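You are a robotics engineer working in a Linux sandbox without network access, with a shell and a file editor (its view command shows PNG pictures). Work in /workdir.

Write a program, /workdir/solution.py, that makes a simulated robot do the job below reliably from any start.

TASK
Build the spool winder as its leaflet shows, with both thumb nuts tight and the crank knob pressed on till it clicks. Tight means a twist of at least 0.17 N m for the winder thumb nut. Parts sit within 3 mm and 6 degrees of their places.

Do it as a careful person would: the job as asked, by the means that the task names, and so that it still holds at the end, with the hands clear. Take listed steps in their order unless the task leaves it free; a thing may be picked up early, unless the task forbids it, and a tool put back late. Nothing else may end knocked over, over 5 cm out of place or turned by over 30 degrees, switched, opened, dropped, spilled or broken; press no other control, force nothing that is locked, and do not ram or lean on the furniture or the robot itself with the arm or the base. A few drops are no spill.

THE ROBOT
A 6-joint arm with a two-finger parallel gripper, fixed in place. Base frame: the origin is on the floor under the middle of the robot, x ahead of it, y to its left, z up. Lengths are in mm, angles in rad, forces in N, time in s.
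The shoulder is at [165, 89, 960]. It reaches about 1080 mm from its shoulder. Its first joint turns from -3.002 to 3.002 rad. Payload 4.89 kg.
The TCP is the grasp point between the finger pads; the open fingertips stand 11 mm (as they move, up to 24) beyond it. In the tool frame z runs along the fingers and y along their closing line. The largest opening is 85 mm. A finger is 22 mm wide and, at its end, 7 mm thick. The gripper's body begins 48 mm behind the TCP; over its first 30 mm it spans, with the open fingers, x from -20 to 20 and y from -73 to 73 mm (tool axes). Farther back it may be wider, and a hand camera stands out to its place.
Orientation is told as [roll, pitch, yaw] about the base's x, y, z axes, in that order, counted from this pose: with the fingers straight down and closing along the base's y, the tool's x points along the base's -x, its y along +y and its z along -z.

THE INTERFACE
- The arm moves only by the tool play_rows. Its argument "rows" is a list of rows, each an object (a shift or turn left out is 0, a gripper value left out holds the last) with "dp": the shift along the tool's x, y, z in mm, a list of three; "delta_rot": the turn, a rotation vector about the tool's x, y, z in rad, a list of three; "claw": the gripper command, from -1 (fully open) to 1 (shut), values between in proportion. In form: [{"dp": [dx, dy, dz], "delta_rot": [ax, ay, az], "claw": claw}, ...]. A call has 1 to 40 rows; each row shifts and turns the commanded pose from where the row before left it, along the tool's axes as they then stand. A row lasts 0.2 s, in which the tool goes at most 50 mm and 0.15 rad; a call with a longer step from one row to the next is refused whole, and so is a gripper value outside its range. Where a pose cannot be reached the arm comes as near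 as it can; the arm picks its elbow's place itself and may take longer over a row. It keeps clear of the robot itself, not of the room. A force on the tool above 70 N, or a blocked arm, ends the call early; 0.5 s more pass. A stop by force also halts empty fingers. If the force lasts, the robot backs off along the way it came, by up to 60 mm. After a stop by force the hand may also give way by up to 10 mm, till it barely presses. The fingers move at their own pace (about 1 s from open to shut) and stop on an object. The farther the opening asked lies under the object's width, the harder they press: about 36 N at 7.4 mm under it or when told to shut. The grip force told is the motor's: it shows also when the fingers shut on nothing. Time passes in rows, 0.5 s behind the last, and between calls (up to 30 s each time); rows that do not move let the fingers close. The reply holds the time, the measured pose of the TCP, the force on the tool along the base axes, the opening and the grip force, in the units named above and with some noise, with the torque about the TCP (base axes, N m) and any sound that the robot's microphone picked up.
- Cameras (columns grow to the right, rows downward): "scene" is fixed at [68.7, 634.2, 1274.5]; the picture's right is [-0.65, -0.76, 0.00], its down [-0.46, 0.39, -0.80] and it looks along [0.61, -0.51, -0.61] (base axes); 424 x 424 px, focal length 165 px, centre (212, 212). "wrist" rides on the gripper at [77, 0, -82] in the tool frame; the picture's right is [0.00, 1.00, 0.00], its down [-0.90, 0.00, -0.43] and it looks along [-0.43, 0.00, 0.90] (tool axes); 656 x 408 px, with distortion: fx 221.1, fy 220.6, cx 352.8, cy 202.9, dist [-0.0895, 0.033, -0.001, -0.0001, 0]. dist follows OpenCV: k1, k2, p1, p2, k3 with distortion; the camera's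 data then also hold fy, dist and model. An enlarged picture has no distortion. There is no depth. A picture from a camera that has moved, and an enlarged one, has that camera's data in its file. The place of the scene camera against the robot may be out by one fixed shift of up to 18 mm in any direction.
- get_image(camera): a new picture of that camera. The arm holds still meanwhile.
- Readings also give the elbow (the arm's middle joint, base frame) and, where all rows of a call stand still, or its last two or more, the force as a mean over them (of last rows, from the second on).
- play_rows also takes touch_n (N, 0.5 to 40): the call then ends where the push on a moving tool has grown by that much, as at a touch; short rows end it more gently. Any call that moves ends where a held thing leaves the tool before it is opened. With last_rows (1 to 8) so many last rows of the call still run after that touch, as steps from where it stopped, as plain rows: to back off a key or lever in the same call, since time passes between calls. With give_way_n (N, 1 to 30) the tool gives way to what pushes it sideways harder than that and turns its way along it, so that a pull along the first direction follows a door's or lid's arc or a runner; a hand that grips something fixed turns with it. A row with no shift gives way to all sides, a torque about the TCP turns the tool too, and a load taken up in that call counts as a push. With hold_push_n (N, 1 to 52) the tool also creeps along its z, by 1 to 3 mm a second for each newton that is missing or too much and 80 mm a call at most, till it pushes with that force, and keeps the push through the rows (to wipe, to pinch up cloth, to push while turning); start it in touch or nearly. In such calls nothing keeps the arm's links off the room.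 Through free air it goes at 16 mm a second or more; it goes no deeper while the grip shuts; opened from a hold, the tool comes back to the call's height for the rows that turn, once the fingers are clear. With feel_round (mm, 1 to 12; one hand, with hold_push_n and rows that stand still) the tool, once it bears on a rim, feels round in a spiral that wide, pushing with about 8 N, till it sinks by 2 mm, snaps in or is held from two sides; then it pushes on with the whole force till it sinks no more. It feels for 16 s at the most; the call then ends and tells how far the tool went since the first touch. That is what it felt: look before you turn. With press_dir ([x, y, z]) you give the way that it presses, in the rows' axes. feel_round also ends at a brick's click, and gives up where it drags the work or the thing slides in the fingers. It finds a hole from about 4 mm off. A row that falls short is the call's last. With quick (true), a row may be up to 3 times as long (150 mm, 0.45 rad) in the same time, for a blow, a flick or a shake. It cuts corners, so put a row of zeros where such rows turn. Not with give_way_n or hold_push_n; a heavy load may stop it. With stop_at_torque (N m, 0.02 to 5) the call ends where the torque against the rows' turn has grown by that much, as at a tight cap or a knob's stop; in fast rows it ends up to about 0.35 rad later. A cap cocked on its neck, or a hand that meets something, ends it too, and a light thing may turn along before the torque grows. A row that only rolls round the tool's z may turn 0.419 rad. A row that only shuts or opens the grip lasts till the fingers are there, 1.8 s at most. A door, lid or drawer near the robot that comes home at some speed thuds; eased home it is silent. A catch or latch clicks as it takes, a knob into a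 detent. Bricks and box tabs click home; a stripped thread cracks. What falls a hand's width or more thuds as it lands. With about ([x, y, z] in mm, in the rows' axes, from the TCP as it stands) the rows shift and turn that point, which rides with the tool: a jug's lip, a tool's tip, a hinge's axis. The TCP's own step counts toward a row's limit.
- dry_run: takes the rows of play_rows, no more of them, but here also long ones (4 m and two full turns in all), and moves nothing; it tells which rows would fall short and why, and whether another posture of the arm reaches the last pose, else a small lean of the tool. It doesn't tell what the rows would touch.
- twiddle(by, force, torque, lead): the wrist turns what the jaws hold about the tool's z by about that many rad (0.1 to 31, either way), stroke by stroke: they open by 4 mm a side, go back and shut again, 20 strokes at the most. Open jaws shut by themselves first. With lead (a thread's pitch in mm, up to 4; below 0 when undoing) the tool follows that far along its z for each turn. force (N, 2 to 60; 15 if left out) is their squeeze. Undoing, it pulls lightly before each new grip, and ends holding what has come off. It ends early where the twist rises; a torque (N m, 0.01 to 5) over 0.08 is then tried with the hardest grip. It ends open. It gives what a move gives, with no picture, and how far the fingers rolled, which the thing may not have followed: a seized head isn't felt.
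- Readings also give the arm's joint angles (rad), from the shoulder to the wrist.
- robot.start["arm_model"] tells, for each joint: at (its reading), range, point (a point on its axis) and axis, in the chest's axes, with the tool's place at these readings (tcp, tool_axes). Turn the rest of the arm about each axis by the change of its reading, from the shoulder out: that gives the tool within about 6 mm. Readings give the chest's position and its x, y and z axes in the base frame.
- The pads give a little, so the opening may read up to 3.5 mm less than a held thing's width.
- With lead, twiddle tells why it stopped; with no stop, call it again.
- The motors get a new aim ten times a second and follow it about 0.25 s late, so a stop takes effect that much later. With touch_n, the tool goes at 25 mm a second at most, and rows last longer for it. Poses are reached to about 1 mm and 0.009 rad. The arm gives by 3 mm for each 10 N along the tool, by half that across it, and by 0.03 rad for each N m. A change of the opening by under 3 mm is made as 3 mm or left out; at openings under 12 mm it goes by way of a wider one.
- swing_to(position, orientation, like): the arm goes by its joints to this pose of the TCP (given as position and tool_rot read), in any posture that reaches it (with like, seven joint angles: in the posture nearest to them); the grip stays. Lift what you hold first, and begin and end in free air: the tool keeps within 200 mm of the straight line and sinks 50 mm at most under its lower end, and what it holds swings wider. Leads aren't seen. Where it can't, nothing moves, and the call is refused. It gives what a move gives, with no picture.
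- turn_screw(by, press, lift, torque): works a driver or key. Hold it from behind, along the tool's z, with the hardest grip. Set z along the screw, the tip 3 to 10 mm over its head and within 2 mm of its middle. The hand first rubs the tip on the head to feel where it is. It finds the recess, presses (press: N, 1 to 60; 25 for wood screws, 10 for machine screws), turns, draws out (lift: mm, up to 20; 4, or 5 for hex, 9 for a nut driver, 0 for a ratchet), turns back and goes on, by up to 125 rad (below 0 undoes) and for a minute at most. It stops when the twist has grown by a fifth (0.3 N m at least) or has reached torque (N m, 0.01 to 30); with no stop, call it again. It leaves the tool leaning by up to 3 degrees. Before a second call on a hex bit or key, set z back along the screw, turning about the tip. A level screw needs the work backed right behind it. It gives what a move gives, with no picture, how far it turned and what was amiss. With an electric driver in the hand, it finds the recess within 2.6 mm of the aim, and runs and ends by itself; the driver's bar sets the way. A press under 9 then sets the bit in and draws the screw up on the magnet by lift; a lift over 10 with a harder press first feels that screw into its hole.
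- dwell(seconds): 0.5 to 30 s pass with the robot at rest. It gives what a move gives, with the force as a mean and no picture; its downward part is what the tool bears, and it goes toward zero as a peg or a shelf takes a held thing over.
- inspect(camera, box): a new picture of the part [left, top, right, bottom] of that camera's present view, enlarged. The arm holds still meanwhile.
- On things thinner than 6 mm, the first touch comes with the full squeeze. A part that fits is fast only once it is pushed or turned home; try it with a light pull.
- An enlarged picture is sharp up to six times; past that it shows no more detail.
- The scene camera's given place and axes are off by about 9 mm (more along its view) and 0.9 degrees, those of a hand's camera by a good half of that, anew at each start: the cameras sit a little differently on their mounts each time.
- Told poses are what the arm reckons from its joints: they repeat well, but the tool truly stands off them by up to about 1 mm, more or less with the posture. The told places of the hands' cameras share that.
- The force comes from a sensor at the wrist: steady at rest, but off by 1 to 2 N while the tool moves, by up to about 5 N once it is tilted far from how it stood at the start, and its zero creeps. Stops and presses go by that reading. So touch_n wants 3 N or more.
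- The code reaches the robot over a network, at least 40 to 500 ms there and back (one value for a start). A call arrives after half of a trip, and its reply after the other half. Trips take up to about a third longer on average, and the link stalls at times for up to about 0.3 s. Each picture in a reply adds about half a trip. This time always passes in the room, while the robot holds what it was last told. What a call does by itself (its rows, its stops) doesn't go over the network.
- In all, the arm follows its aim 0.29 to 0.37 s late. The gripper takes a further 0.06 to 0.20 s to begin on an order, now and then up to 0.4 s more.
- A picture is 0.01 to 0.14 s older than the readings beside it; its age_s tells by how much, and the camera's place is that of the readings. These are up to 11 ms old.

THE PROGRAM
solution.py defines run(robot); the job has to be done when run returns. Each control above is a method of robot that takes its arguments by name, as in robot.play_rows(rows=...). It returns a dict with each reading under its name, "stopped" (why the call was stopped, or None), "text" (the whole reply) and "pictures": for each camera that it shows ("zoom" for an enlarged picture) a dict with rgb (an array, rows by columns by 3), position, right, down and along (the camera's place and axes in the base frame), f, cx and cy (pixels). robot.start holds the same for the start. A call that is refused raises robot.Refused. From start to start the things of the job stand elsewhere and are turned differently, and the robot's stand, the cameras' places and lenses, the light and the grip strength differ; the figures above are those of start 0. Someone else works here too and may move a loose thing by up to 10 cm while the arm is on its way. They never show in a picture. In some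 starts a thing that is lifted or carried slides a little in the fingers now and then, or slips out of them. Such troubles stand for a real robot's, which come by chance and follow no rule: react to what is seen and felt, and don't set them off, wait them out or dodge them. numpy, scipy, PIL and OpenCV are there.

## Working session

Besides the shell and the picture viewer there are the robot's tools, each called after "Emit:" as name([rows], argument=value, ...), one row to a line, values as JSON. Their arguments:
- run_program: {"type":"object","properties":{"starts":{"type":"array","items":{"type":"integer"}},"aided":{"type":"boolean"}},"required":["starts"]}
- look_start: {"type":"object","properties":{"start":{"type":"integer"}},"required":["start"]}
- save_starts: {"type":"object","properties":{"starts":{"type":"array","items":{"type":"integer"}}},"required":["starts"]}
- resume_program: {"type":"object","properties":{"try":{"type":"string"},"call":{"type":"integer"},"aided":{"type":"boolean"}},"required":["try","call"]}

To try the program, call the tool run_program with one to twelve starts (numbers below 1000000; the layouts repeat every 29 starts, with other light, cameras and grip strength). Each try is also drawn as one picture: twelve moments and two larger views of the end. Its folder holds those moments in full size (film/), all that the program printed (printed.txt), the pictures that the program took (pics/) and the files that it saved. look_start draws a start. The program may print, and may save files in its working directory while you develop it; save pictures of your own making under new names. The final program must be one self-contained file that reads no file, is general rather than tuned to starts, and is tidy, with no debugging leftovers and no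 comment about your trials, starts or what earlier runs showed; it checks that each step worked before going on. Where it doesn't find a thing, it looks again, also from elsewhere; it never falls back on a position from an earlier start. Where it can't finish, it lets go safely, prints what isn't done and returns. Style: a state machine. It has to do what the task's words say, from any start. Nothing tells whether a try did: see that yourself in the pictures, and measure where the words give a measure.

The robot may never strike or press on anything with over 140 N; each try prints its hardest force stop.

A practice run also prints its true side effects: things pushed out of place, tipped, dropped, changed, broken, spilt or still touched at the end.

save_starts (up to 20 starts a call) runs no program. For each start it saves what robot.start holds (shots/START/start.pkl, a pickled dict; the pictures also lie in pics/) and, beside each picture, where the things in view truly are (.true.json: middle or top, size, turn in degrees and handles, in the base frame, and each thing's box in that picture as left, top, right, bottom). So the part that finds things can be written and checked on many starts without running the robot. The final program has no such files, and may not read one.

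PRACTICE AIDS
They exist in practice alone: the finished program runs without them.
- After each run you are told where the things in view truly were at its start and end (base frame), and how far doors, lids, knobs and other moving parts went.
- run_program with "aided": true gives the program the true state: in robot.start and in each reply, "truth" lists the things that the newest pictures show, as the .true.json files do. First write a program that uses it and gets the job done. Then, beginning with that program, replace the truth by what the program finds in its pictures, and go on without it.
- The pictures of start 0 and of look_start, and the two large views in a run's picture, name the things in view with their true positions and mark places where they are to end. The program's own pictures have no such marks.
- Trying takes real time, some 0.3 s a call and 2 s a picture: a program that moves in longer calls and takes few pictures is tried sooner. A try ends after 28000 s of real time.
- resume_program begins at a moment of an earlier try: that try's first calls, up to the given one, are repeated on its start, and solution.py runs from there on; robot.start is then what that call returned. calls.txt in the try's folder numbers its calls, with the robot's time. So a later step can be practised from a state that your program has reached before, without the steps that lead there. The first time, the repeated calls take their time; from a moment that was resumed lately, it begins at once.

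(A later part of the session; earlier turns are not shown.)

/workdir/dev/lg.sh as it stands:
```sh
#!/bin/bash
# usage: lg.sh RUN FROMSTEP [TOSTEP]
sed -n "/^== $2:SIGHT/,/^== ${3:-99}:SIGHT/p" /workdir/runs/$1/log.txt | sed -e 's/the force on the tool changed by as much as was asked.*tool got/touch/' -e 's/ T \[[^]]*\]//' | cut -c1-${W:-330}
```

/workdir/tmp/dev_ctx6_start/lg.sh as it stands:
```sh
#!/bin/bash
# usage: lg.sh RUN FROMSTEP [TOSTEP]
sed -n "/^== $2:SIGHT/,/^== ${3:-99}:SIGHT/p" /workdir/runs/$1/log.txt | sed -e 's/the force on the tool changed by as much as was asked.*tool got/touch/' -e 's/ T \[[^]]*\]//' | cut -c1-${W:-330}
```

```bash
cd /workdir; cat dev/p8_grasp.py; cat dev/p4_parts.py; W=170 dev/lg.sh 026_start10 0 | head -80
```

```text
# ----------------------------------------------------------------------------- planning a grasp

SPINS = np.arange(24) * np.pi / 12
THIN = 10.0          # a lying part thinner than this is taken with the fingertips on the ground
PUSH_SLACK = 8.0     # how far the fingertips go before they meet a part that they push


@dataclass(eq=False)
class Hold:
    """A way for the pads to take a part: its pose and the grip's middle, in the tool frame."""
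    cost: float
    held: Pose
    grip: np.ndarray
    width: float

    @property
    def attitude(self):
        return self.held.R.tobytes()

    @property
    def by_ends(self):
        return abs(self.held.axis[1]) > 0.5


@lru_cache(maxsize=None)
def side_holds(kind, width, low, high):
    """The holds that close across a cylinder of the part, the firmest and straightest first."""
    tip, line = fingertip(width), np.outer(np.linspace(low, high, 160), UP)
    found = []
    for slant in np.radians(span(150, 10)):
        R = turn([0.0, slant, 0.0]) @ TOOL_DOWN
        heights = np.arange(max(low - 3.0, high - 32.0), high + 3.0, 2.0 if slant else 1.0) + 0.7
        asides = span(12, 2) if slant else span(4, 4)
        if width < THIN:
            corner = 11.0 * abs(np.cos(slant)) - width / 2 + vec(0.8, 1.3)
            asides = np.r_[asides, corner, -corner]
        for height, aside in grid(heights, asides):
            held = Pose(UP * tip - R @ vec(aside, 0.0, height), R)
            x, _, z = held.apply(line).T
            inside = np.minimum(11.0 - np.abs(x), np.minimum(tip - z, z - tip + 36.0))
            length = (inside > 1.0).mean() * (high - low)
            if length > min(4.5, 0.3 * width) and inside.max() > min(3.5, 0.22 * width) and held.apply(kind.peg)[2] > -32.0:
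                cost = (0.2 * abs(slant) + 3.0 / min(length, 20.0) + 3.0 / min(inside.max(), 9.0) + 0.002 * length
                        + (0.15 if slant else 0.02 * abs(aside)))
                found.append(Hold(cost, held, held.apply(line[inside > 1.0].mean(0)), width))
    return sorted(found, key=lambda hold: hold.cost)


def holds(kind):
    return side_holds(kind, kind.width, *kind.zone)


@lru_cache(maxsize=None)
def end_holds(kind):
    """The holds that take a lying part by its two ends."""
    tip, found = fingertip(kind.height), []
    for side, spin, depth, aside in grid((-1, 1), SPINS[:3] / 3, np.arange(-0.5, kind.width / 2 - 1.0), span(9, 3)):
        grip, R = vec(aside, 0.0, tip - depth), turn([side * np.pi / 2, 0.0, 0.0]) @ turn(UP * spin)
        found.append(Hold(6.0 / (depth + 4.0) + 0.04 * abs(aside), Pose(grip - R @ kind.centre, R), grip, kind.height))
    return sorted(found, key=lambda hold: hold.cost)


@dataclass
class Stance:
    """Where the tool stands, how wide its fingers open there, and how far short of the seat it lets go."""
    cost: float
    tool: Pose
    opening: float
    drop: float


@dataclass
class Plan:
    cost: float
    pick: Stance
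    place: Stance
    held: Pose
    hold: Hold

    @property
    def goal(self):
        return self.place.tool @ self.held


class Planner:
    """Finds a hold with which the hand has room both to take a part and to put it in its place."""

    ROOM = ((0.0, 12.0, 4), (0.15, 9.0, 2), (0.45, 6.0, 1), (0.9, 4.0, 0))    # cost, spare opening, margin

    def __init__(self, world, part, *without):
        self.world, self.kin, self.part, self.kind = world, world.kin, part, part.kind
        self.terrain = world.terrain(part, *without)
        self.ends = [part.pose]
        if self.kind.reversible and part.pose.tilt > 1.0:
            self.ends.append(flipped(self.kind, part.pose))
        self.known_picks, self.at_pick = {}, {}

    def posture_cost(self, tool):
        """The cost of the arm's posture, or None where the pose is too flat or far out of reach."""
        lean, sideways = np.pi - tool.tilt, abs(tool.R[2, 1])
        if lean > 1.15 or sideways > 0.5:
            return None
        spare, roll, _ = self.kin.solve(tool)
        if spare < -25.0 or abs(roll) > self.kin.roll_limit:
            return None
        return 0.02 * roll ** 2 + 0.5 * lean ** 2 + 2.0 * sideways ** 2 + 0.3 * ramp(spare, 30.0, 0.0)

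    def clears_part(self, tool, held, width):
        """Whether the fingers pass the part itself when they come straight down to this hold."""
        points = held.inverse().apply(np.vstack(hand_points(round(width + 3))))
        points = points[np.linalg.norm(points - self.kind.centre, axis=1) < self.kind.radius + 25.0]
        up = (tool @ held).R[2]
        return not any(self.kind.bulk.reaches(points + rise * up, 1.2) for rise in (0.0, 8.0, 20.0))

    def stance(self, tool, width, cost, drops):
        least = 0.4 if width < THIN else 1.5
        for drop in drops:
            raised = tool.shifted(UP * drop)

            def fits(spare, margin):
                return all(self.terrain.hand_gap(raised, width + extra, margin) > least for extra in (0.0, spare))

            if (fits(*self.ROOM[-1][1:]) and self.kin.allows(raised) and self.kin.allows(tool.shifted(UP * 70.0))
                    and (arm_gap := self.terrain.arm_gap(raised)) > 5.0):
                room, spare = next((room, spare) for room, spare, margin in self.ROOM if fits(spare, margin))
                return Stance(cost + room + 0.06 * drop + ramp(arm_gap, 40.0, 0.0), tool, width + spare, drop)
        return None

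    def stances(self, poses, hold, postures, drops=(0.0,)):
        """The stances with room for this hold at each spin of the poses, the best first."""
        back = hold.held.inverse()
        if hold.attitude not in postures:
            spun = [(k, pose.spun(spin)) for pose in poses for k, spin in enumerate(SPINS)]
            postures[hold.attitude] = [(k, pose, self.posture_cost(pose @ back)) for k, pose in spun]
        found = [(k, self.stance(pose @ back, hold.width, cost, drops))
                 for k, pose, cost in postures[hold.attitude] if cost is not None]
        return sorted((item for item in found if item[1]), key=lambda item: item[1].cost)

    def picks(self, hold):
        """The stances from which the part can be taken with this hold, each with its spin's number."""
        if hold not in self.known_picks:
            self.known_picks[hold] = [(k, pick) for k, pick in self.stances(self.ends, hold, self.at_pick)
                                      if self.clears_part(pick.tool, hold.held.spun(-SPINS[k]), hold.width)]
        return self.known_picks[hold]

    def plan(self, choice, seat, period=0.0, drops=(0.0,)):
        """The best plan, with a hold of this choice, to the seat or to one spun by a multiple of period."""
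        stride, best, at_place = max(1, round(period / SPINS[1])), None, {}
        for hold in choice:
            if best and hold.cost >= best.cost:
                break
            if hold.attitude in at_place and all(cost is None for _, _, cost in at_place[hold.attitude]):
                continue
            picks = self.picks(hold)
            if not picks or best and hold.cost + picks[0][1].cost >= best.cost:
                continue
            for j, place in self.stances([seat], hold, at_place, drops):
                for k, pick in picks:
                    cost = hold.cost + pick.cost + place.cost
                    if (j - k) % stride == 0 and (best is None or cost < best.cost):
                        best = Plan(cost, pick, place, hold.held.spun(-SPINS[k]), hold)
        return best

    def ways_to_park(self):
        """The choices of holds that can take the part, each with the tilt at which to set it down."""
        kind = self.kind
        ways = [(holds(kind), tilt) for tilt, rests in ((0.0, kind.stands), (np.pi / 2, kind.lies)) if rests]
        if kind.lies and kind.height < 60.0 and self.part.pose.tilt > 1.0:
            ways.append((end_holds(kind), np.pi / 2))
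        return [(choice, tilt) for choice, tilt in ways if any(map(self.picks, choice))]

    def parkings(self, avoid=()):
        """Plans that stand the part up on a free place of the board or, failing that, lay it down there."""
        away = bearing(self.world.kit.R[:, 1])
        for choice, tilt in self.ways_to_park():
            for way in (0.0, 0.8, -0.8, 1.57, -1.57) if tilt else (0.0,):
                R = turn(UP * (away + way)) @ turn([0.0, -tilt, 0.0]) if tilt else self.world.kit.R
                for place in self.world.free_places(self.part, R, avoid):
                    if plan := self.plan(choice, place, self.kind.spin if self.kind is BRIDGE else 0.0):
                        yield plan

    def turn_over(self):
        """A plan that lets an overturned part go as nearly upright as the wrist allows, so that it tips onto its foot."""
        kind, plans = self.kind, []
        rims = [side_holds(kind, 2 * radius - 1.0, low, high) for radius, low, high in kind.teeth if radius < 30.0]
        for place in self.world.free_places(self.part, self.world.kit.R, ())[:2]:
            for hold, lean in product(chain(holds(kind), *rims), (-0.75, -0.55, 1.15)):
                for k, pick in self.picks(hold)[:1]:
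                    held = hold.held.spun(-SPINS[k])
                    goal = self.world.rested(kind, tool_rotation(self.kin.azimuth(place.p), lean) @ held.R, place.p)
                    if goal.tilt < 1.3 and (stance := self.stance(goal @ held.inverse(), hold.width, 0.0, (0.0, 10.0, 20.0))):
                        plans.append(Plan(hold.cost + pick.cost + stance.cost + 5.0 * goal.tilt ** 2, pick, stance, held, hold))
        return min(plans, key=lambda plan: plan.cost, default=None)

    def supposing(self, pose):
        """The planner for the part once it has been moved to this pose."""
        return Planner(self.world, Part(self.kind, pose), self.part)

    def pushes(self):
        """Ways to slide the part with the shut fingertips to where it can be taken: the first tool pose and the shift."""
        pose, centre, terrain = self.part.pose, self.part.centre, self.terrain
        points = pose.apply(self.kind.points)
        sunk = min(terrain.gaps(points, 0).min(), 0.0) - 1.5
        settled = turn(swing_between(pose.axis, UP)) @ pose.R if pose.tilt < 0.6 else pose.R
        for length, angle in grid((40.0, 100.0, 210.0), SPINS[::2] + bearing(self.world.kit.R[:, 0])):
            way = heading(angle)
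            path = np.outer(np.linspace(0.0, length, int(length / 5)), way)
            if terrain.gaps((points + path[:, None]).reshape(-1, 3), 0).min() < sunk:
                continue
            tip = centre + way * (((points - centre) @ way).min() - 11.0 - PUSH_SLACK)
            for yaw, lean in [(angle + spin, 0.0) for spin in SPINS[::6]] + [(self.kin.azimuth(tip), 0.7)]:
                R = tool_rotation(yaw, lean)
                tool = Pose(tip - R[:, 2] * fingertip(0.0), R)
                rise = 2.5 - min(terrain.hand_gap(tool.shifted(step), 0.0, 2) for step in path[::2])
                ends = [tool.shifted(step + UP * rise) for step in path[[0, -1]]]
                if rise < 2.0 and all(self.kin.allows(end) and terrain.arm_gap(end) > 5.0 for end in ends):
                    if self.supposing(self.world.rested(self.kind, settled, centre + way * (length - PUSH_SLACK))).ways_to_park():
                        yield ends[0], path[-1]
                    break


# ----------------------------------------------------------------------------- the parts

@dataclass(eq=False)
class Kind:
    """A kind of part. The pads take it by the cylinder of this width between the two heights."""
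    name: str
    shape: Shape
    width: float
    zone: tuple
    spin: float = 0.0            # the period of its looks about its axis; 0 when it is round
    reversible: bool = False     # either end may point up
    teeth: tuple = ()            # (tip radius, bottom, top) of each ring of teeth
    peg_offset: float = 0.0      # how far along x the peg on its top stands from its axis

    def __post_init__(self):
        self.bulk = Shape()
        self.bulk.solids, self.bulk.corners = list(self.shape.solids), list(self.shape.corners)
        for radius, bottom, top in self.teeth:
            self.bulk.turned([(radius, bottom), (radius, top)], rims=())
        corners = self.bulk.vertices
        self.height = corners[:, 2].max()
        self.centre = (corners.min(0) + corners.max(0)) / 2
        self.radius = np.linalg.norm(corners - self.centre, axis=1).max()
        self.points = np.vstack([corners, self.shape.samples[::2, :3]])
        self.stands = self.height < 3.0 * self.width or self.radius > 100.0 or bool(self.teeth)
        self.lies = self.radius < 25.0 or not self.stands
        self.peg = vec(self.peg_offset, 0.0, self.height)


def gear_shape(colour, root, shaft):
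    return Shape(colour).turned([(root, 0), (root, 10.5), (10, 10.5), (10, shaft)], rims=(1, 2, 3))


def with_square(shape, z):
    side = (-6.25, 6.25)
    return shape.block(side, side, (z, z + 12.9)).block(side, side, (z + 12.9, z + 15.4), taper=1.3)


def bridge_shape():
    shape = Shape("teal", spacing=2.5).block((-149.9, 149.9), (-18.9, 18.9), (0, 9.8))
    for place, radius in zip(STUDS + AXLE_HOLES, (3.45, 3.45, 10.6, 4.5, 4.5, 10.6)):
        shape.bore(radius, 0, 9.8, at=place[:2])
    return shape


def crank_shape():
    shape = Shape("orange").turned([(13, 0), (13, 12)]).block((10, CRANK_ARM), (-8, 8), (0, 11.3))
    shape.turned([(8, 0), (8, 11.3)], at=(CRANK_ARM, 0), rims=())
    shape.turned([(4, 11.3), (4, 27), (3, 28)], at=(CRANK_ARM, 0), kind=METAL)
    for k in range(4):
        side, along = 6.5 * heading(k * np.pi / 2), 6.5 * heading((k + 1) * np.pi / 2)
        shape.line(side - along + UP * 12, side + along + UP * 12, side, HOLE)
    return shape


CRANK_ARM = 36.0
AXLE = Kind("axle", Shape().turned([(2.8, 0), (4, 1.2), (4, 52.6), (2.7, 53.8)]), 8, (2, 52), reversible=True)
SPACER = Kind("spacer", Shape("white").turned([(9, 0), (9, 11.7)]).bore(4.6, 0, 11.7), 18, (0, 11.7), reversible=True)
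CRANK_GEAR = Kind("crank gear", with_square(gear_shape("orange", 35.3, 44.3), 44.3), 20, (10.5, 44),
                  spin=np.pi / 2, teeth=((42, 0, 10.5),))
DOUBLE_GEAR = Kind("double gear", Shape("blue").turned(
    [(14.2, 0), (14.2, 12), (32.2, 12), (32.2, 22.5), (9.9, 22.5), (9.9, 32.3)], rims=(3, 4, 5)).bore(4.25, 0, 32.3),
    20, (22.5, 32.3), teeth=((21, 0, 12), (39, 12, 22.5)))
IDLER_GEAR = Kind("idler gear", gear_shape("yellow", 17.3, 20.4).bore(4.25, 0, 20.4), 20, (10.5, 20.4),
                  teeth=((24, 0, 10.5),))
SPINDLE_GEAR = Kind("spindle gear", with_square(gear_shape("green", 17.3, 32.1), 32.1), 20, (10.5, 32),
                    spin=np.pi / 2, teeth=((24, 0, 10.5),))
PILLAR = Kind("pillar", Shape("black").turned([(8.9, 0), (8.9, 33.7)]).bore(3.3, 0, 33.7), 18, (0, 33.7), reversible=True)
BRIDGE = Kind("bridge", bridge_shape(), 38, (0, 9.8), spin=2 * np.pi, reversible=True)
NUT = Kind("thumb nut", Shape("red").turned([(7, 0), (7, 4)], rims=(0,), kind=METAL)
           .turned([(11.85, 4), (11.85, 14)]).bore(3.6, 0, 14), 24, (4, 14))
CRANK = Kind("crank", crank_shape(), 26, (0, 12), spin=2 * np.pi, peg_offset=CRANK_ARM)
HUB = Kind("spool hub", Shape("white").turned(
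    [(13.1, 0), (13.1, 20.5), (35.9, 20.5), (35.9, 24.5), (26, 24.5), (26, 50), (21.9, 61.6)], rims=(0, 2, 3, 4, 6)),
    52, (24.5, 50))
POST = Kind("guide post", Shape("purple").turned([(5, 0), (5, 11), (7.85, 11), (7.85, 97.3)], rims=(0, 2, 3))
            .turned([(3, 97.3), (3, 114.7), (2.2, 115.6)], rims=(0, 2), kind=METAL), 16, (11, 97))
KNOB = Kind("crank knob", Shape("black").turned([(9.8, 0), (9.8, 16.5), (10.85, 24.5), (8.6, 29.6)], rims=(0, 3))
            .bulge(10.85, 24.5).bore(4.25, 0), 20.5, (0, 26))
ROLLER = Kind("guide roller", Shape("pink").turned(
    [(12.9, 0), (12.9, 4.5), (9, 6), (9, 10), (12.9, 11.5), (12.9, 16)], rims=(0, 1, 4, 5)).bore(3.4, 0, 16),
    26, (0, 16), reversible=True)
STOCK = {AXLE: 4, SPACER: 2, CRANK_GEAR: 1, DOUBLE_GEAR: 1, IDLER_GEAR: 1, SPINDLE_GEAR: 1, PILLAR: 2, BRIDGE: 1,
         NUT: 2, CRANK: 1, HUB: 1, POST: 1, KNOB: 1, ROLLER: 1}


def lookalikes(kind):
    return (PILLAR, KNOB) if kind in (PILLAR, KNOB) else (kind,)


def rest_on(kind, R, place):
    """The part turned by R, its centre over the place and its lowest point at the place's height."""
    pose = Pose(place - R @ kind.centre, R)
    return pose.shifted(UP * (place[2] - pose.apply(kind.points)[:, 2].min()))


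@dataclass(eq=False)
class Part:
    kind: Kind
    pose: Pose
    placed: bool = False
    measured: bool = False
    fallen: bool = False

    @property
    def centre(self):
        return self.pose.apply(self.kind.centre)

    def overlaps(self, other):
        return any(a.kind.bulk.reaches(a.pose.inverse().apply([b.centre]), 4.0) for a, b in ((self, other), (other, self)))
== 0:SIGHT axle call 55 clock 107.3 real 148
sight q 0.69 [ 0.05 -0.   -0.34] spin -0
locate axle 2 False q 0.72 lead 0.72 tilt 0
plan axle cost 0.53 slant 0 lean 0 0  open 20.0 20.0 drop 0.0 
last look q 0.55 share 0.78 [-0.21 -0.29 -0.01]
   grip F [-0.  -0.2  0.2] op 8.0 t 132.2 
DROP 0 axle [ 3. 43. 72.]
Setback in FIT: the arm stopped on its way: dropped
== 0:RECOVER axle call 74 clock 139.3 real 165
locate axle 2 True q 0.53 lead 0.25 tilt 90
plan axle NONE
plan axle NONE
Setback in SHIFT: the hand has no room to take or fit the axle
== 0:RECOVER axle call 81 clock 149.2 real 204
locate axle 2 False q 0.53 lead 0.53 tilt 89
plan axle NONE
locate axle 2 False q 0.72 lead 0.72 tilt 0
plan axle cost 3.10 slant 40 lean 40 50  open 20.0 20.0 drop 0.0 park
last look q 0.72 share 0.70 [-0.03 -0.26  0.01]
   grip F [ 0.  -1.   2.4] op 8.0 t 245.8 
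in hand q 0.65 share 0.66 [-1.41 -0.79  2.05] [ 0.4 -1.4  0. ]
aim [-0.05 -0.02  6.26]
   lower gap -1.7 F [-1.4 -0.5  2. ] op 8.0 t 257.8 stopped in row 7: touch
locate axle 2 False q 0.47 lead 0.47 tilt 90
plan axle NONE
plan axle NONE
Setback in SHIFT: the hand has no room to take or fit the axle
== 0:RECOVER axle call 110 clock 270.1 real 441
locate axle 2 False q 0.48 lead 0.48 tilt 85
plan axle NONE
locate bridge 2 False q 0.77 lead 0.77 tilt 0
locate axle 2 False q 0.71 lead 0.71 tilt 0
plan axle cost 3.27 slant 40 lean 40 50  open 20.0 17.0 drop 0.0 park
last look q 0.67 share 0.70 [0.42 0.38 0.15]
   grip F [ 0.1 -0.9  2.3] op 8.0 t 369.6 
in hand q 0.54 share 0.72 [-0.49 -0.56  1.95] [0.5 0.5 0. ]
aim [-0.06  0.33  6.18]
   lower gap -1.3 F [-1.6 -0.4  2.1] op 8.0 t 381.6 stopped in row 7: touch
locate axle 2 False q 0.47 lead 0.47 tilt 84
plan axle NONE
plan axle NONE
Setback in SHIFT: the hand has no room to take or fit the axle
== 0:RECOVER axle call 144 clock 394.2 real 633
locate axle 2 False q 0.48 lead 0.48 tilt 84
plan axle NONE
locate bridge 2 False q 0.77 lead 0.77 tilt 0
locate guide post 2 False q 0.67 lead 0.12 tilt 0
plan guide post cost 2.21 slant 60 lean 60 30  open 28.0 28.0 drop 0.0 park
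last look q 0.61 share 0.75 [-0.03  0.18  0.23]
   grip F [-0.8 -1.2  2.8] op 16.0 t 476.4 
in hand q 0.62 share 0.87 [ 0.28 -0.66  0.66] [ 0.9 -0.2 -0. ]
aim [ 0.28 -0.37  5.66]
   lower gap -0.2 F [-0.7 -0.6  2. ] op 16.0 t 491.1 stopped in row 7: touch
locate axle 2 False q 0.46 lead 0.46 tilt 84
== 0:LEAVE axle call 181 clock 503.4 real 739
GAVE UP at 0 axle
Not done: axle, axle, axle, axle, spacer, spacer, crank gear, double gear, idler gear, spindle gear, pillar, pillar, bridge, thumb nut, thumb nut, crank, spool hub, guide
calls 182 pics 56 clock 504.8 real 739
```

```bash
cd /workdir; cat dev/p5_world.py dev/p7_gauge.py
```

```text
# ----------------------------------------------------------------------------- keeping clear

def box_points(x, y, z, spacing):
    """Points on the faces of a box."""
    axes = [np.linspace(low, high, int(np.ceil((high - low) / spacing)) + 1) for low, high in (x, y, z)]
    points = grid(*axes)
    return points[((points == points.min(0)) | (points == points.max(0))).any(1)]


@lru_cache(maxsize=None)
def hand_points(opening):
    """Points on the fingers and on the rest of the hand, in the tool frame."""
    half, tip = opening / 2, fingertip(opening)
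    finger = np.vstack([box_points((-11, 11), (half, half + 7.5), (tip - 38, tip), 3.7),
                        box_points((-8, 8), (half + 7.5, half + 15), (tip - 36, tip - 6), 4.0),
                        box_points((-19, 19), (half, half + 32), (tip - 60, tip - 38), 7.0)])
    link = box_points((-20, 20), (0, max(half + 32, 62)), (-90, -48), 8.0)
    barrel = [radius * heading(a) + UP * z for z in np.arange(-180, -89, 9) for a in np.arange(28) * np.pi / 14
              for radius in ((38.0,) if z < -90 else (20.0, 29.0, 38.0))]
    body = np.vstack([box_points((60, 94), (-12, 12), (-112, -81), 8.0), box_points((36, 60), (-12, 12), (-115, -95), 8.0),
                      box_points((-53, -29), (-15, 15), (-117, -82), 8.0), barrel])
    mirror = vec(1, -1, 1)
    return np.vstack([finger, finger * mirror]), np.vstack([link, link * mirror, body])


class Terrain:
    """The height of everything that the hand has to keep clear of, over a grid in the kit frame."""

    CORNER, SIZE = vec(-800.0, -450.0), (950, 1600)
    TIGHT, ROOMY, WIDE, ARM = 1, 5, 20, 46

    def __init__(self, kit, kin, solids, cloths):
        self.back, self.kin, self.maps = kit.inverse(), kin, {}
        self.heights = np.maximum(np.full(self.SIZE, TABLE, np.float32), cloths)
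        for corners in solids:
            local = self.back.apply(corners)
            cells = np.rint((cv2.convexHull(local[:, :2].astype(np.float32))[:, 0] - self.CORNER) * 16).astype(np.int32)
            low = np.clip(cells.min(0) // 16, 0, None)
            patch = self.heights[low[1]:max(cells[:, 1].max() // 16 + 2, 0), low[0]:max(cells[:, 0].max() // 16 + 2, 0)]
            if patch.size:
                mask = cv2.fillConvexPoly(np.zeros(patch.shape, np.uint8), cells - 16 * low, 1, shift=4)
                patch[mask > 0] = np.maximum(patch[mask > 0], local[:, 2].max())

    def gaps(self, points, margin):
        """How far each point stands above all that lies within the margin round it."""
        if margin not in self.maps:
            outline = cv2.MORPH_ELLIPSE if 1 < margin <= self.ROOMY else cv2.MORPH_RECT
            self.maps[margin] = cv2.dilate(self.heights, cv2.getStructuringElement(outline, (2 * margin + 1,) * 2))
        local = self.back.apply(points)
        cells = np.clip(np.rint(local[:, :2] - self.CORNER).astype(int), 0, np.array(self.SIZE[::-1]) - 1)
        return local[:, 2] - self.maps[margin][cells[:, 1], cells[:, 0]]

    def levels(self, points):
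        return np.asarray(points)[:, 2] - self.gaps(points, self.TIGHT)

    def hit(self, eye, point):
        """Where the sight line through the point first comes near something."""
        line = point + unit(point - eye) * np.arange(-110.0, 30.0)[:, None]
        return line[np.argmax(np.r_[self.gaps(line[:-1], self.TIGHT) < 8.0, True])]

    def hand_gap(self, tool, opening, margin):
        fingers, body = hand_points(round(opening))
        return min(self.gaps(tool.apply(fingers), margin).min(),
                   self.gaps(tool.apply(body), max(margin, self.ROOMY)).min() - 4.0)

    def arm_gap(self, tool):
        return self.gaps(self.kin.solve(tool)[2], self.ARM).min() - self.ARM

    def hides(self, point, eye, beyond):
        """The share of sight lines to a small patch round the point that something blocks."""
        sight = unit(eye - point)
        patch = point + grid(span(8, 4), span(8, 4), [0]) @ frame_along(sight).T
        lines = patch[:, None] + sight * np.arange(beyond, 150.0, 3.0)[:, None]
        return float((self.gaps(lines.reshape(-1, 3), self.TIGHT).reshape(len(patch), -1).min(1) < 0).mean())


class World:
    """What is known of the kit, the parts and the things round them."""

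    def __init__(self, kin, kit):
        self.kin, self.kit, self.parts = kin, kit, []
        self.cloths = np.full(Terrain.SIZE, BOARD + 62.0, np.float32)

    def lacks(self, kind):
        alike = lookalikes(kind)
        return sum(part.kind in alike for part in self.parts) < sum(map(STOCK.get, alike))

    def terrain(self, *without):
        solids = [self.kit.apply(corners) for shape in (FIXTURES, SURROUNDINGS) for corners in shape.corners]
        solids += [part.pose.apply(corners) for part in self.parts if part not in without
                   for corners in part.kind.bulk.corners]
        return Terrain(self.kit, self.kin, solids, self.cloths)

    def ground(self, points):
        """The height of the plate, the board or the table under the points."""
        x, y, _ = self.kit.inverse().apply(points).T
        on = [(x > left) & (x < right) & (y > front) & (y < back)
              for (left, right), (front, back) in ((PLATE_X, PLATE_Y), (BOARD_X, BOARD_Y))]
        return self.kit.p[2] + np.select(on, (0.0, BOARD), TABLE)

    def rested(self, kind, R, point):
        """The pose of a part turned by R that rests on the ground with its centre over the point."""
        return rest_on(kind, R, vec(*point[:2], self.ground([point])[0]))

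    def follow_board(self, shift):
        """Takes up a small shift of the board, which slides on the table with all that stands on it."""
        for part in self.parts:
            if self.ground([part.centre])[0] > self.kit.p[2] + BOARD - 1.0:
                part.pose = part.pose.shifted(shift)
        self.kit = self.kit.shifted(shift)

    def free_places(self, part, R, avoid):
        """Poses on the board where the part, turned by R, can rest with room round it, the handiest first."""
        terrain, rest = self.terrain(part), rest_on(part.kind, R, np.zeros(3))
        spots = self.kit.apply(grid(np.arange(-370, 380, 10), np.arange(-175, 120, 10), [BOARD]))
        outline = cv2.convexHull(rest.apply(part.kind.points)[:, :2].astype(np.float32))[:, 0]
        outline = np.column_stack([outline, np.zeros(len(outline))])[::len(outline) // 24 + 1]
        rim = outline / np.linalg.norm(outline, axis=1, keepdims=True)
        points = spots[:, None] + np.vstack([outline + 18.0 * rim, outline * 0.7, outline * 0.3])
        flat = terrain.gaps(points.reshape(-1, 3), terrain.WIDE).reshape(len(spots), -1).min(1) > -1.0
        under = (spots[:, None] + outline + 15.0 * rim).reshape(-1, 3)
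        inside = self.ground(under).reshape(len(spots), -1).min(1) > spots[:, 2] - 1.0
        chosen = []
        for spot in sorted(spots[flat & inside], key=lambda spot: norm(spot - self.kit.p) + 0.5 * norm(spot - part.centre)):
            if (len(chosen) < 3 and all(norm(spot - other) > 60.0 for other in chosen)
                    and all(norm(spot - other) > 100.0 + part.kind.radius for other in avoid)
                    and self.kin.solve(Pose(spot + UP * 40.0, tool_rotation(self.kin.azimuth(spot))))[0] > 40.0):
                chosen.append(spot)
        return [rest.shifted(spot) for spot in chosen]

    def blockers(self, point, without=None):
        """The shapes near this point that can hide something."""
        return [(FIXTURES, self.kit)] + [(part.kind.bulk, part.pose) for part in self.parts if part is not without
                                         and norm(part.centre - point) < part.kind.radius + 110.0]


class Pilot:
    """Takes the hand, with what it holds, from place to place above the terrain."""

    def __init__(self, arm, eye, world):
        self.arm, self.eye, self.world, self.kin = arm, eye, world, arm.kin

    def go(self, poses, **options):
        stopped = self.arm.follow(poses, **options)
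        if stopped:
            raise Setback("the arm stopped on its way: " + stopped)

    def travel(self, goal, terrain, load=None, opening=None):
        """Rises as far as the way needs, goes round the first joint and sinks to the goal."""
        openings = {self.arm.opening, opening or self.arm.opening}

        def lowest_safe(pose):
            gap = min(terrain.arm_gap(pose) - 20.0, *(terrain.hand_gap(pose, width, terrain.WIDE) for width in openings))
            if load is not None:
                gap = min(gap, terrain.gaps(pose.apply(load), terrain.WIDE).min())
            return pose.p[2] + max(0.0, 18.0 - gap)

        path = [self.arm.aim] + self.arm.arc(self.arm.aim, goal, step=25.0)
        levels = ndimage.maximum_filter1d([lowest_safe(pose) for pose in path], 5, mode="nearest")
        levels = np.minimum(np.maximum.accumulate(levels), np.maximum.accumulate(levels[::-1])[::-1])
        path = [pose.shifted(UP * (level - pose.p[2])) for pose, level in zip(path, levels)]
        if path[0].p[2] > self.arm.aim.p[2] + 2.0:
            self.go(self.arm.line(self.arm.aim, path[0], 20.0))
        path[0] = self.arm.aim
        way = [pose for a, b in zip(path, path[1:]) for pose in self.arm.line(a, b, 45.0, 0.14)]
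        if path[-1].p[2] > goal.p[2] + 2.0:
            self.go(way, opening=opening)
            way, opening = self.arm.line(self.arm.aim, goal, 20.0), None
        self.go(way, opening=opening, rest=1)
        self.arm.aim = self.arm.pose
        if norm(goal.p - self.arm.aim.p) > 4.0:
            self.arm.settle(goal)
        if norm(goal.p - self.arm.aim.p) > 4.0:
            raise Setback("the arm fell short of a pose")

    def can_look_from(self, tool, terrain):
        return (self.kin.allows(tool) and terrain.hand_gap(tool, MAX_OPENING, terrain.WIDE) > 15.0
                and terrain.arm_gap(tool) > 40.0)

    def look_from(self, point, yaw, slant, distance, terrain):
        """Takes the camera to the nearest thing to this view that the arm can reach."""
        azimuth = self.kin.azimuth(point)
        for share, more in ((1.0, 0.0), (1.0, 0.15), (1.0, 0.3), (0.5, 0.3), (0.5, 0.5), (0.0, 0.5), (0.0, 0.7)):
            for lean in (-0.25, 0.1):
                tool = self.eye.viewpoint(point, azimuth + share * wrap(yaw - azimuth), slant + more, distance,
                                          slant + more + lean)
                if self.can_look_from(tool, terrain):
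                    return self.travel(tool, terrain, opening=MAX_OPENING)
        raise Setback("no place to look from")

    def study(self, point, radius, count, terrain, earlier=(), slant=0.6):
        """Close pictures of the ball round the point, from well separated and open sides."""
        azimuth, views = self.kin.azimuth(point), []
        for side, steep, further in grid(span(2.4, 0.4), (slant - 0.3, slant, slant + 0.3), (0, 70, 140)):
            for lean in (-0.35, -0.05):
                tool = self.eye.viewpoint(point, azimuth + side, steep, 185.0 + radius + further, steep + lean)
                if self.can_look_from(tool, terrain):
                    camera = tool.apply(CAMERA_IN_TOOL.p)
                    cost = (0.12 * abs(side) + 0.8 * abs(steep - slant) + further / 300
                            + 1.5 * terrain.hides(point, camera, min(radius, 20.0)))
                    views.append((cost, unit(camera - point), tool))
                    break
        if not views:
            raise Setback("no place to look from")
        sights, pictures = [unit(picture.camera.p - point) for picture in earlier], []
        for _ in range(count):
            _, sight, tool = min(views, key=lambda view: view[0] + sum(
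                3.0 * max(0.0, 0.8 - angle_between(view[1], other)) for other in sights))
            sights.append(sight)
            self.travel(tool, terrain, opening=MAX_OPENING)
            pictures.append(self.eye.close_up(point, radius))
        return pictures


# ----------------------------------------------------------------------------- measuring the parts

def best_of(fits):
    return max(fits, key=lambda fit: fit.quality)


def polish(kind, pose, pictures, blockers, spreads=(3.0, 3.0, 3.0, 0.15, 0.15, 0.15)):
    """Fits a part's whole pose, with the turn of its square where it has one."""
    reaches = (3.5,) * int(kind.radius > 25.0) + (2.0, 1.2, 0.7, 0.5)
    fit = refine(kind.shape, pose, pictures, spreads, pivot=kind.centre, reaches=reaches, blockers=blockers)
    if 0.0 < kind.spin < np.pi:
        fit = best_of(judge(kind.shape, fit.pose.spun(a), pictures, blockers) for a in np.arange(0.0, kind.spin, 0.08))
        fit = refine(kind.shape, fit.pose, pictures, spreads, pivot=kind.centre, reaches=reaches[-3:], blockers=blockers)
    return fit


def flipped(kind, pose):
    return pose @ Pose(UP * kind.height, turn([np.pi, 0.0, 0.0]))


def tidied(kind, pose, world):
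    """The same pose, stood upright or laid flat if it nearly is; a round part gets a level y axis."""
    if kind.reversible and pose.axis[2] < 0:
        pose = flipped(kind, pose)
    centre, level = pose.apply(kind.centre), unit(np.cross(UP, pose.axis) + 1e-9 * world.kit.R[:, 1])
    if pose.tilt < min(0.045, 1.0 / kind.radius):
        R = turn(swing_between(pose.axis, UP)) @ pose.R if kind.spin else world.kit.R
    elif kind.spin:
        R = pose.R
    else:
        R = np.column_stack([np.cross(level, pose.axis), level, pose.axis])
        flat = world.rested(kind, turn(level * (np.pi / 2 - pose.tilt)) @ R, centre)
        if kind.reversible and pose.axis[2] < 0.08 and norm(flat.apply(kind.centre) - centre) < 1.2:
            return flat
    return Pose(centre - R @ kind.centre, R)


class Gauge:
    """Measures loose, held and placed parts in close pictures."""

    def __init__(self, pilot):
        self.pilot, self.world, self.eye, self.arm = pilot, pilot.world, pilot.eye, pilot.arm

    def candidates(self, kind, part, pictures, thorough):
        """Fits of a part of this kind about where the part was last seen, the best first."""
        point, blockers = part.centre, self.world.blockers(part.centre, part)
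        turns = [part.pose.R, flipped(kind, part.pose).R][:1 if kind.reversible else 2]
        if kind.spin > np.pi:
            turns += [R @ turn(UP * np.pi) for R in turns]
        if thorough and kind.spin > np.pi:
            turns += attitudes(kind, (0.0, 0.3, np.pi / 2, 2.8), 6)
        elif thorough:
            turns += attitudes(kind, np.arange(13) * np.pi / 12, 20)
        reach, rise = (14.0, 21.0) if part.fallen else (8.0, 9.0 if thorough else 4.0)
        maps, across = edge_maps(pictures, kind.shape.colour, point, kind.radius + max(10.0, rise)), span(reach, 0.7)
        ranked = search(kind.shape, [Pose(point - R @ kind.centre, R) for R in turns],
                        grid(across, across, span(rise, 1.0 + part.fallen / 2)), maps)
        starts = []
        for _, pose in ranked:
            if len(starts) < 6 and all(norm(rotvec_of(pose.R @ other.R.T)) > 0.4 if kind.spin > np.pi
                                       else angle_between(pose.axis, other.axis) > 0.4 for other in starts):
                starts.append(pose)
        if thorough and kind.lies:
            lying = [self.world.rested(kind, R, point) for R in attitudes(kind, (np.pi / 2,), 64)]
            starts += [pose for _, pose in search(kind.shape, lying, grid(across, across, [0]), maps)[:2]]
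        return sorted((polish(kind, pose, pictures, blockers) for pose in starts), key=lambda fit: -fit.quality)

    def identify(self, part, pictures, kinds, thorough):
        """The best kind and fit for the part, and its lead over any reading that differs from it."""
        terrain = self.world.terrain(part)
        found = [(kind, fit) for kind in kinds for fit in self.candidates(kind, part, pictures, thorough)]
        for kind, fit in found:
            if terrain.gaps(fit.pose.apply(kind.points), terrain.TIGHT).min() > 4.0:
                fit.quality *= 0.75
        kind, fit = max(found, key=lambda item: item[1].quality)
        period = np.pi if kind.reversible else 2 * np.pi
        rivals = [other.quality for other_kind, other in found if other_kind is not kind
                  or abs(wrap(angle_between(other.pose.axis, fit.pose.axis), period)) > 0.25]
        return kind, fit, fit.quality - max(rivals, default=0.0)

    def locate(self, part):
        """Measures a loose part, and tells it from its lookalike. Returns whether it is there."""
        terrain, pictures = self.world.terrain(), []
        radius = min(part.kind.radius + (22.0 if part.fallen else 10.0), 170.0)
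        least = {None: 0.35, "white": 0.42}.get(part.kind.shape.colour, 0.27)
        for count in (2, 1, 1):
            pictures += self.pilot.study(part.centre, radius, count, terrain, pictures)
            for thorough in (True,) if part.fallen else (False, True):
                kind, fit, lead = self.identify(part, pictures, lookalikes(part.kind), thorough)
                LOG("locate", kind.name, len(pictures), thorough, "q %.2f lead %.2f tilt %.0f" % (fit.quality, lead, np.degrees(fit.pose.tilt)))
                sure = fit.quality > max(least + 0.08, 0.0 if thorough else 0.44) and lead > (0.15 if thorough else 0.12) * fit.quality
                if sure:
                    break
            if sure:
                break
            if fit.quality < (least if len(pictures) == 4 else 0.7 * least):
                return False
        part.kind, part.pose = kind, tidied(kind, fit.pose, self.world)
        part.measured, part.fallen = True, False
        return True

    def last_look(self, part):
        """Whether the part still lies where it was measured; takes up a small difference."""
        kind = part.kind
        picture = self.eye.close_up(part.centre, kind.radius + 4.0)
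        fit = refine(kind.shape, part.pose, [picture], (0.7, 0.7, 0.2, 0, 0, 0), blockers=self.world.blockers(part.centre, part))
        LOG("last look q %.2f share %.2f" % (fit.quality, fit.share), (fit.pose.p - part.pose.p).round(2))
        if fit.share < 0.25:
            return True
        if fit.quality < 0.22 or norm(fit.pose.p - part.pose.p) > 2.0:
            return False
        part.pose = fit.pose
        return True

    def in_hand(self, kind, held, grip):
        """The held part's pose in the tool frame, as far as a picture shows that it has changed.

        The part may have slid out along the fingers, sunk, or swung between the pads.
        """
        tool = self.arm.pose
        pose, pivot = tool @ held, held.inverse().apply(grip)
        picture = self.eye.close_up(pose.apply(kind.centre), min(kind.radius + 8.0, 80.0))
        spreads = (1.0, 0.4, 1.0, 0.01, 0.025, 0.06 if kind.spin else 0.0)

        def fits(shifts, swings):
            for shift in shifts:
                for swing in swings:
                    guess = pose.turned(tool.R[:, 1] * swing, tool.apply(grip)).shifted(shift)
                    fit = refine(kind.shape, guess, [picture], spreads, axes=tool.R, pivot=pivot)
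                    astray = (fit.pose.apply(pivot) - guess.apply(pivot)) @ unit(np.cross(tool.R[:, 1], UP))
                    fit.quality -= 0.004 * norm(shift) + 0.06 * bool(swing) + min(0.04 * astray ** 2, 0.08)
                    yield fit

        ways = [-UP, tool.axis] if tool.axis[2] > -0.95 else [-UP]
        slides = [np.zeros(3)] + [way * length for way in ways for length in (2.5, 5.0, 7.5, 10.0, 13.0)]
        fit = best_of(fits(slides, [0.0]))
        if fit.quality < 0.35:
            fit = best_of([fit, *fits(slides, (-0.45, -0.3, -0.18, -0.08, 0.08, 0.18, 0.3, 0.45))])
        new = tool.inverse() @ fit.pose
        LOG("in hand q %.2f share %.2f" % (fit.quality, fit.share), (new.apply(pivot) - grip).round(2), np.degrees(rotvec_of(new.R @ held.R.T)).round(1))
        return new if fit.quality > 0.22 else held

    def sight(self, shape, pose, top, part=None):
        """The pose of a peg or hole; top is the point of its shape on the axis, at a known height."""
        middle, terrain, pictures = pose.apply(top), self.world.terrain(), []
        blockers = self.world.blockers(middle, part)
        spins = np.arange(0.0, part.kind.spin, 0.07) if part and part.kind.spin else [0.0]
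        radius = 26.0 + (0.6 * part.kind.peg_offset if part else 0.0)
        for count in (2, 1, 1):
            pictures += self.pilot.study(middle - UP * 6.0, radius, count, terrain, pictures, slant=0.45)
            maps = edge_maps(pictures, shape.colour, middle, radius + 4.0)
            ranked = search(shape, [pose.spun(spin) for spin in spins], grid(span(8, 0.5), span(8, 0.5), [0]), maps, blockers)
            fit = best_of(refine(shape, guess, pictures, (2, 2, 0.3, 0.015, 0.015, 0.1), pivot=top, blockers=blockers)
                          for guess in [pose] + [guess for _, guess in ranked[:3]])
            LOG("sight q %.2f" % fit.quality, (fit.pose.apply(top) - middle).round(2), "spin %.0f" % np.degrees(rotvec_of(fit.pose.R @ pose.R.T)[2]))
            if fit.quality > 0.35:
                return fit.pose
        raise Setback("the peg or hole for the part is not seen where it should be")

    def on_seat(self, part, seat, reach):
        """The fit of a part that was put on this seat, within reach of it and wherever along its peg it stands."""
        kind, terrain, pictures = part.kind, self.world.terrain(), []
        point, blockers = seat.apply(kind.centre), self.world.blockers(seat.p, part)
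        for count in (2, 1):
            pictures += self.pilot.study(point + UP * 4.0, kind.radius + reach + 7.0, count, terrain, pictures, slant=0.7)
            maps = edge_maps(pictures, kind.shape.colour, point, kind.radius + reach + 17.0)
            shifts = grid(span(reach, 0.6), span(reach, 0.6), np.arange(-3, 20, 0.6))
            _, start = search(kind.shape, [seat], shifts, maps, blockers)[0]
            fit = best_of(polish(kind, pose, pictures, blockers, (2, 2, 3, 0.05, 0.05, 0.1)) for pose in (seat, start))
            LOG("on seat q %.2f" % fit.quality, (self.world.kit.R.T @ (fit.pose.p - seat.p)).round(2), "tilt %.1f" % np.degrees(fit.pose.tilt))
            if fit.quality > 0.35:
                break
        return fit
```

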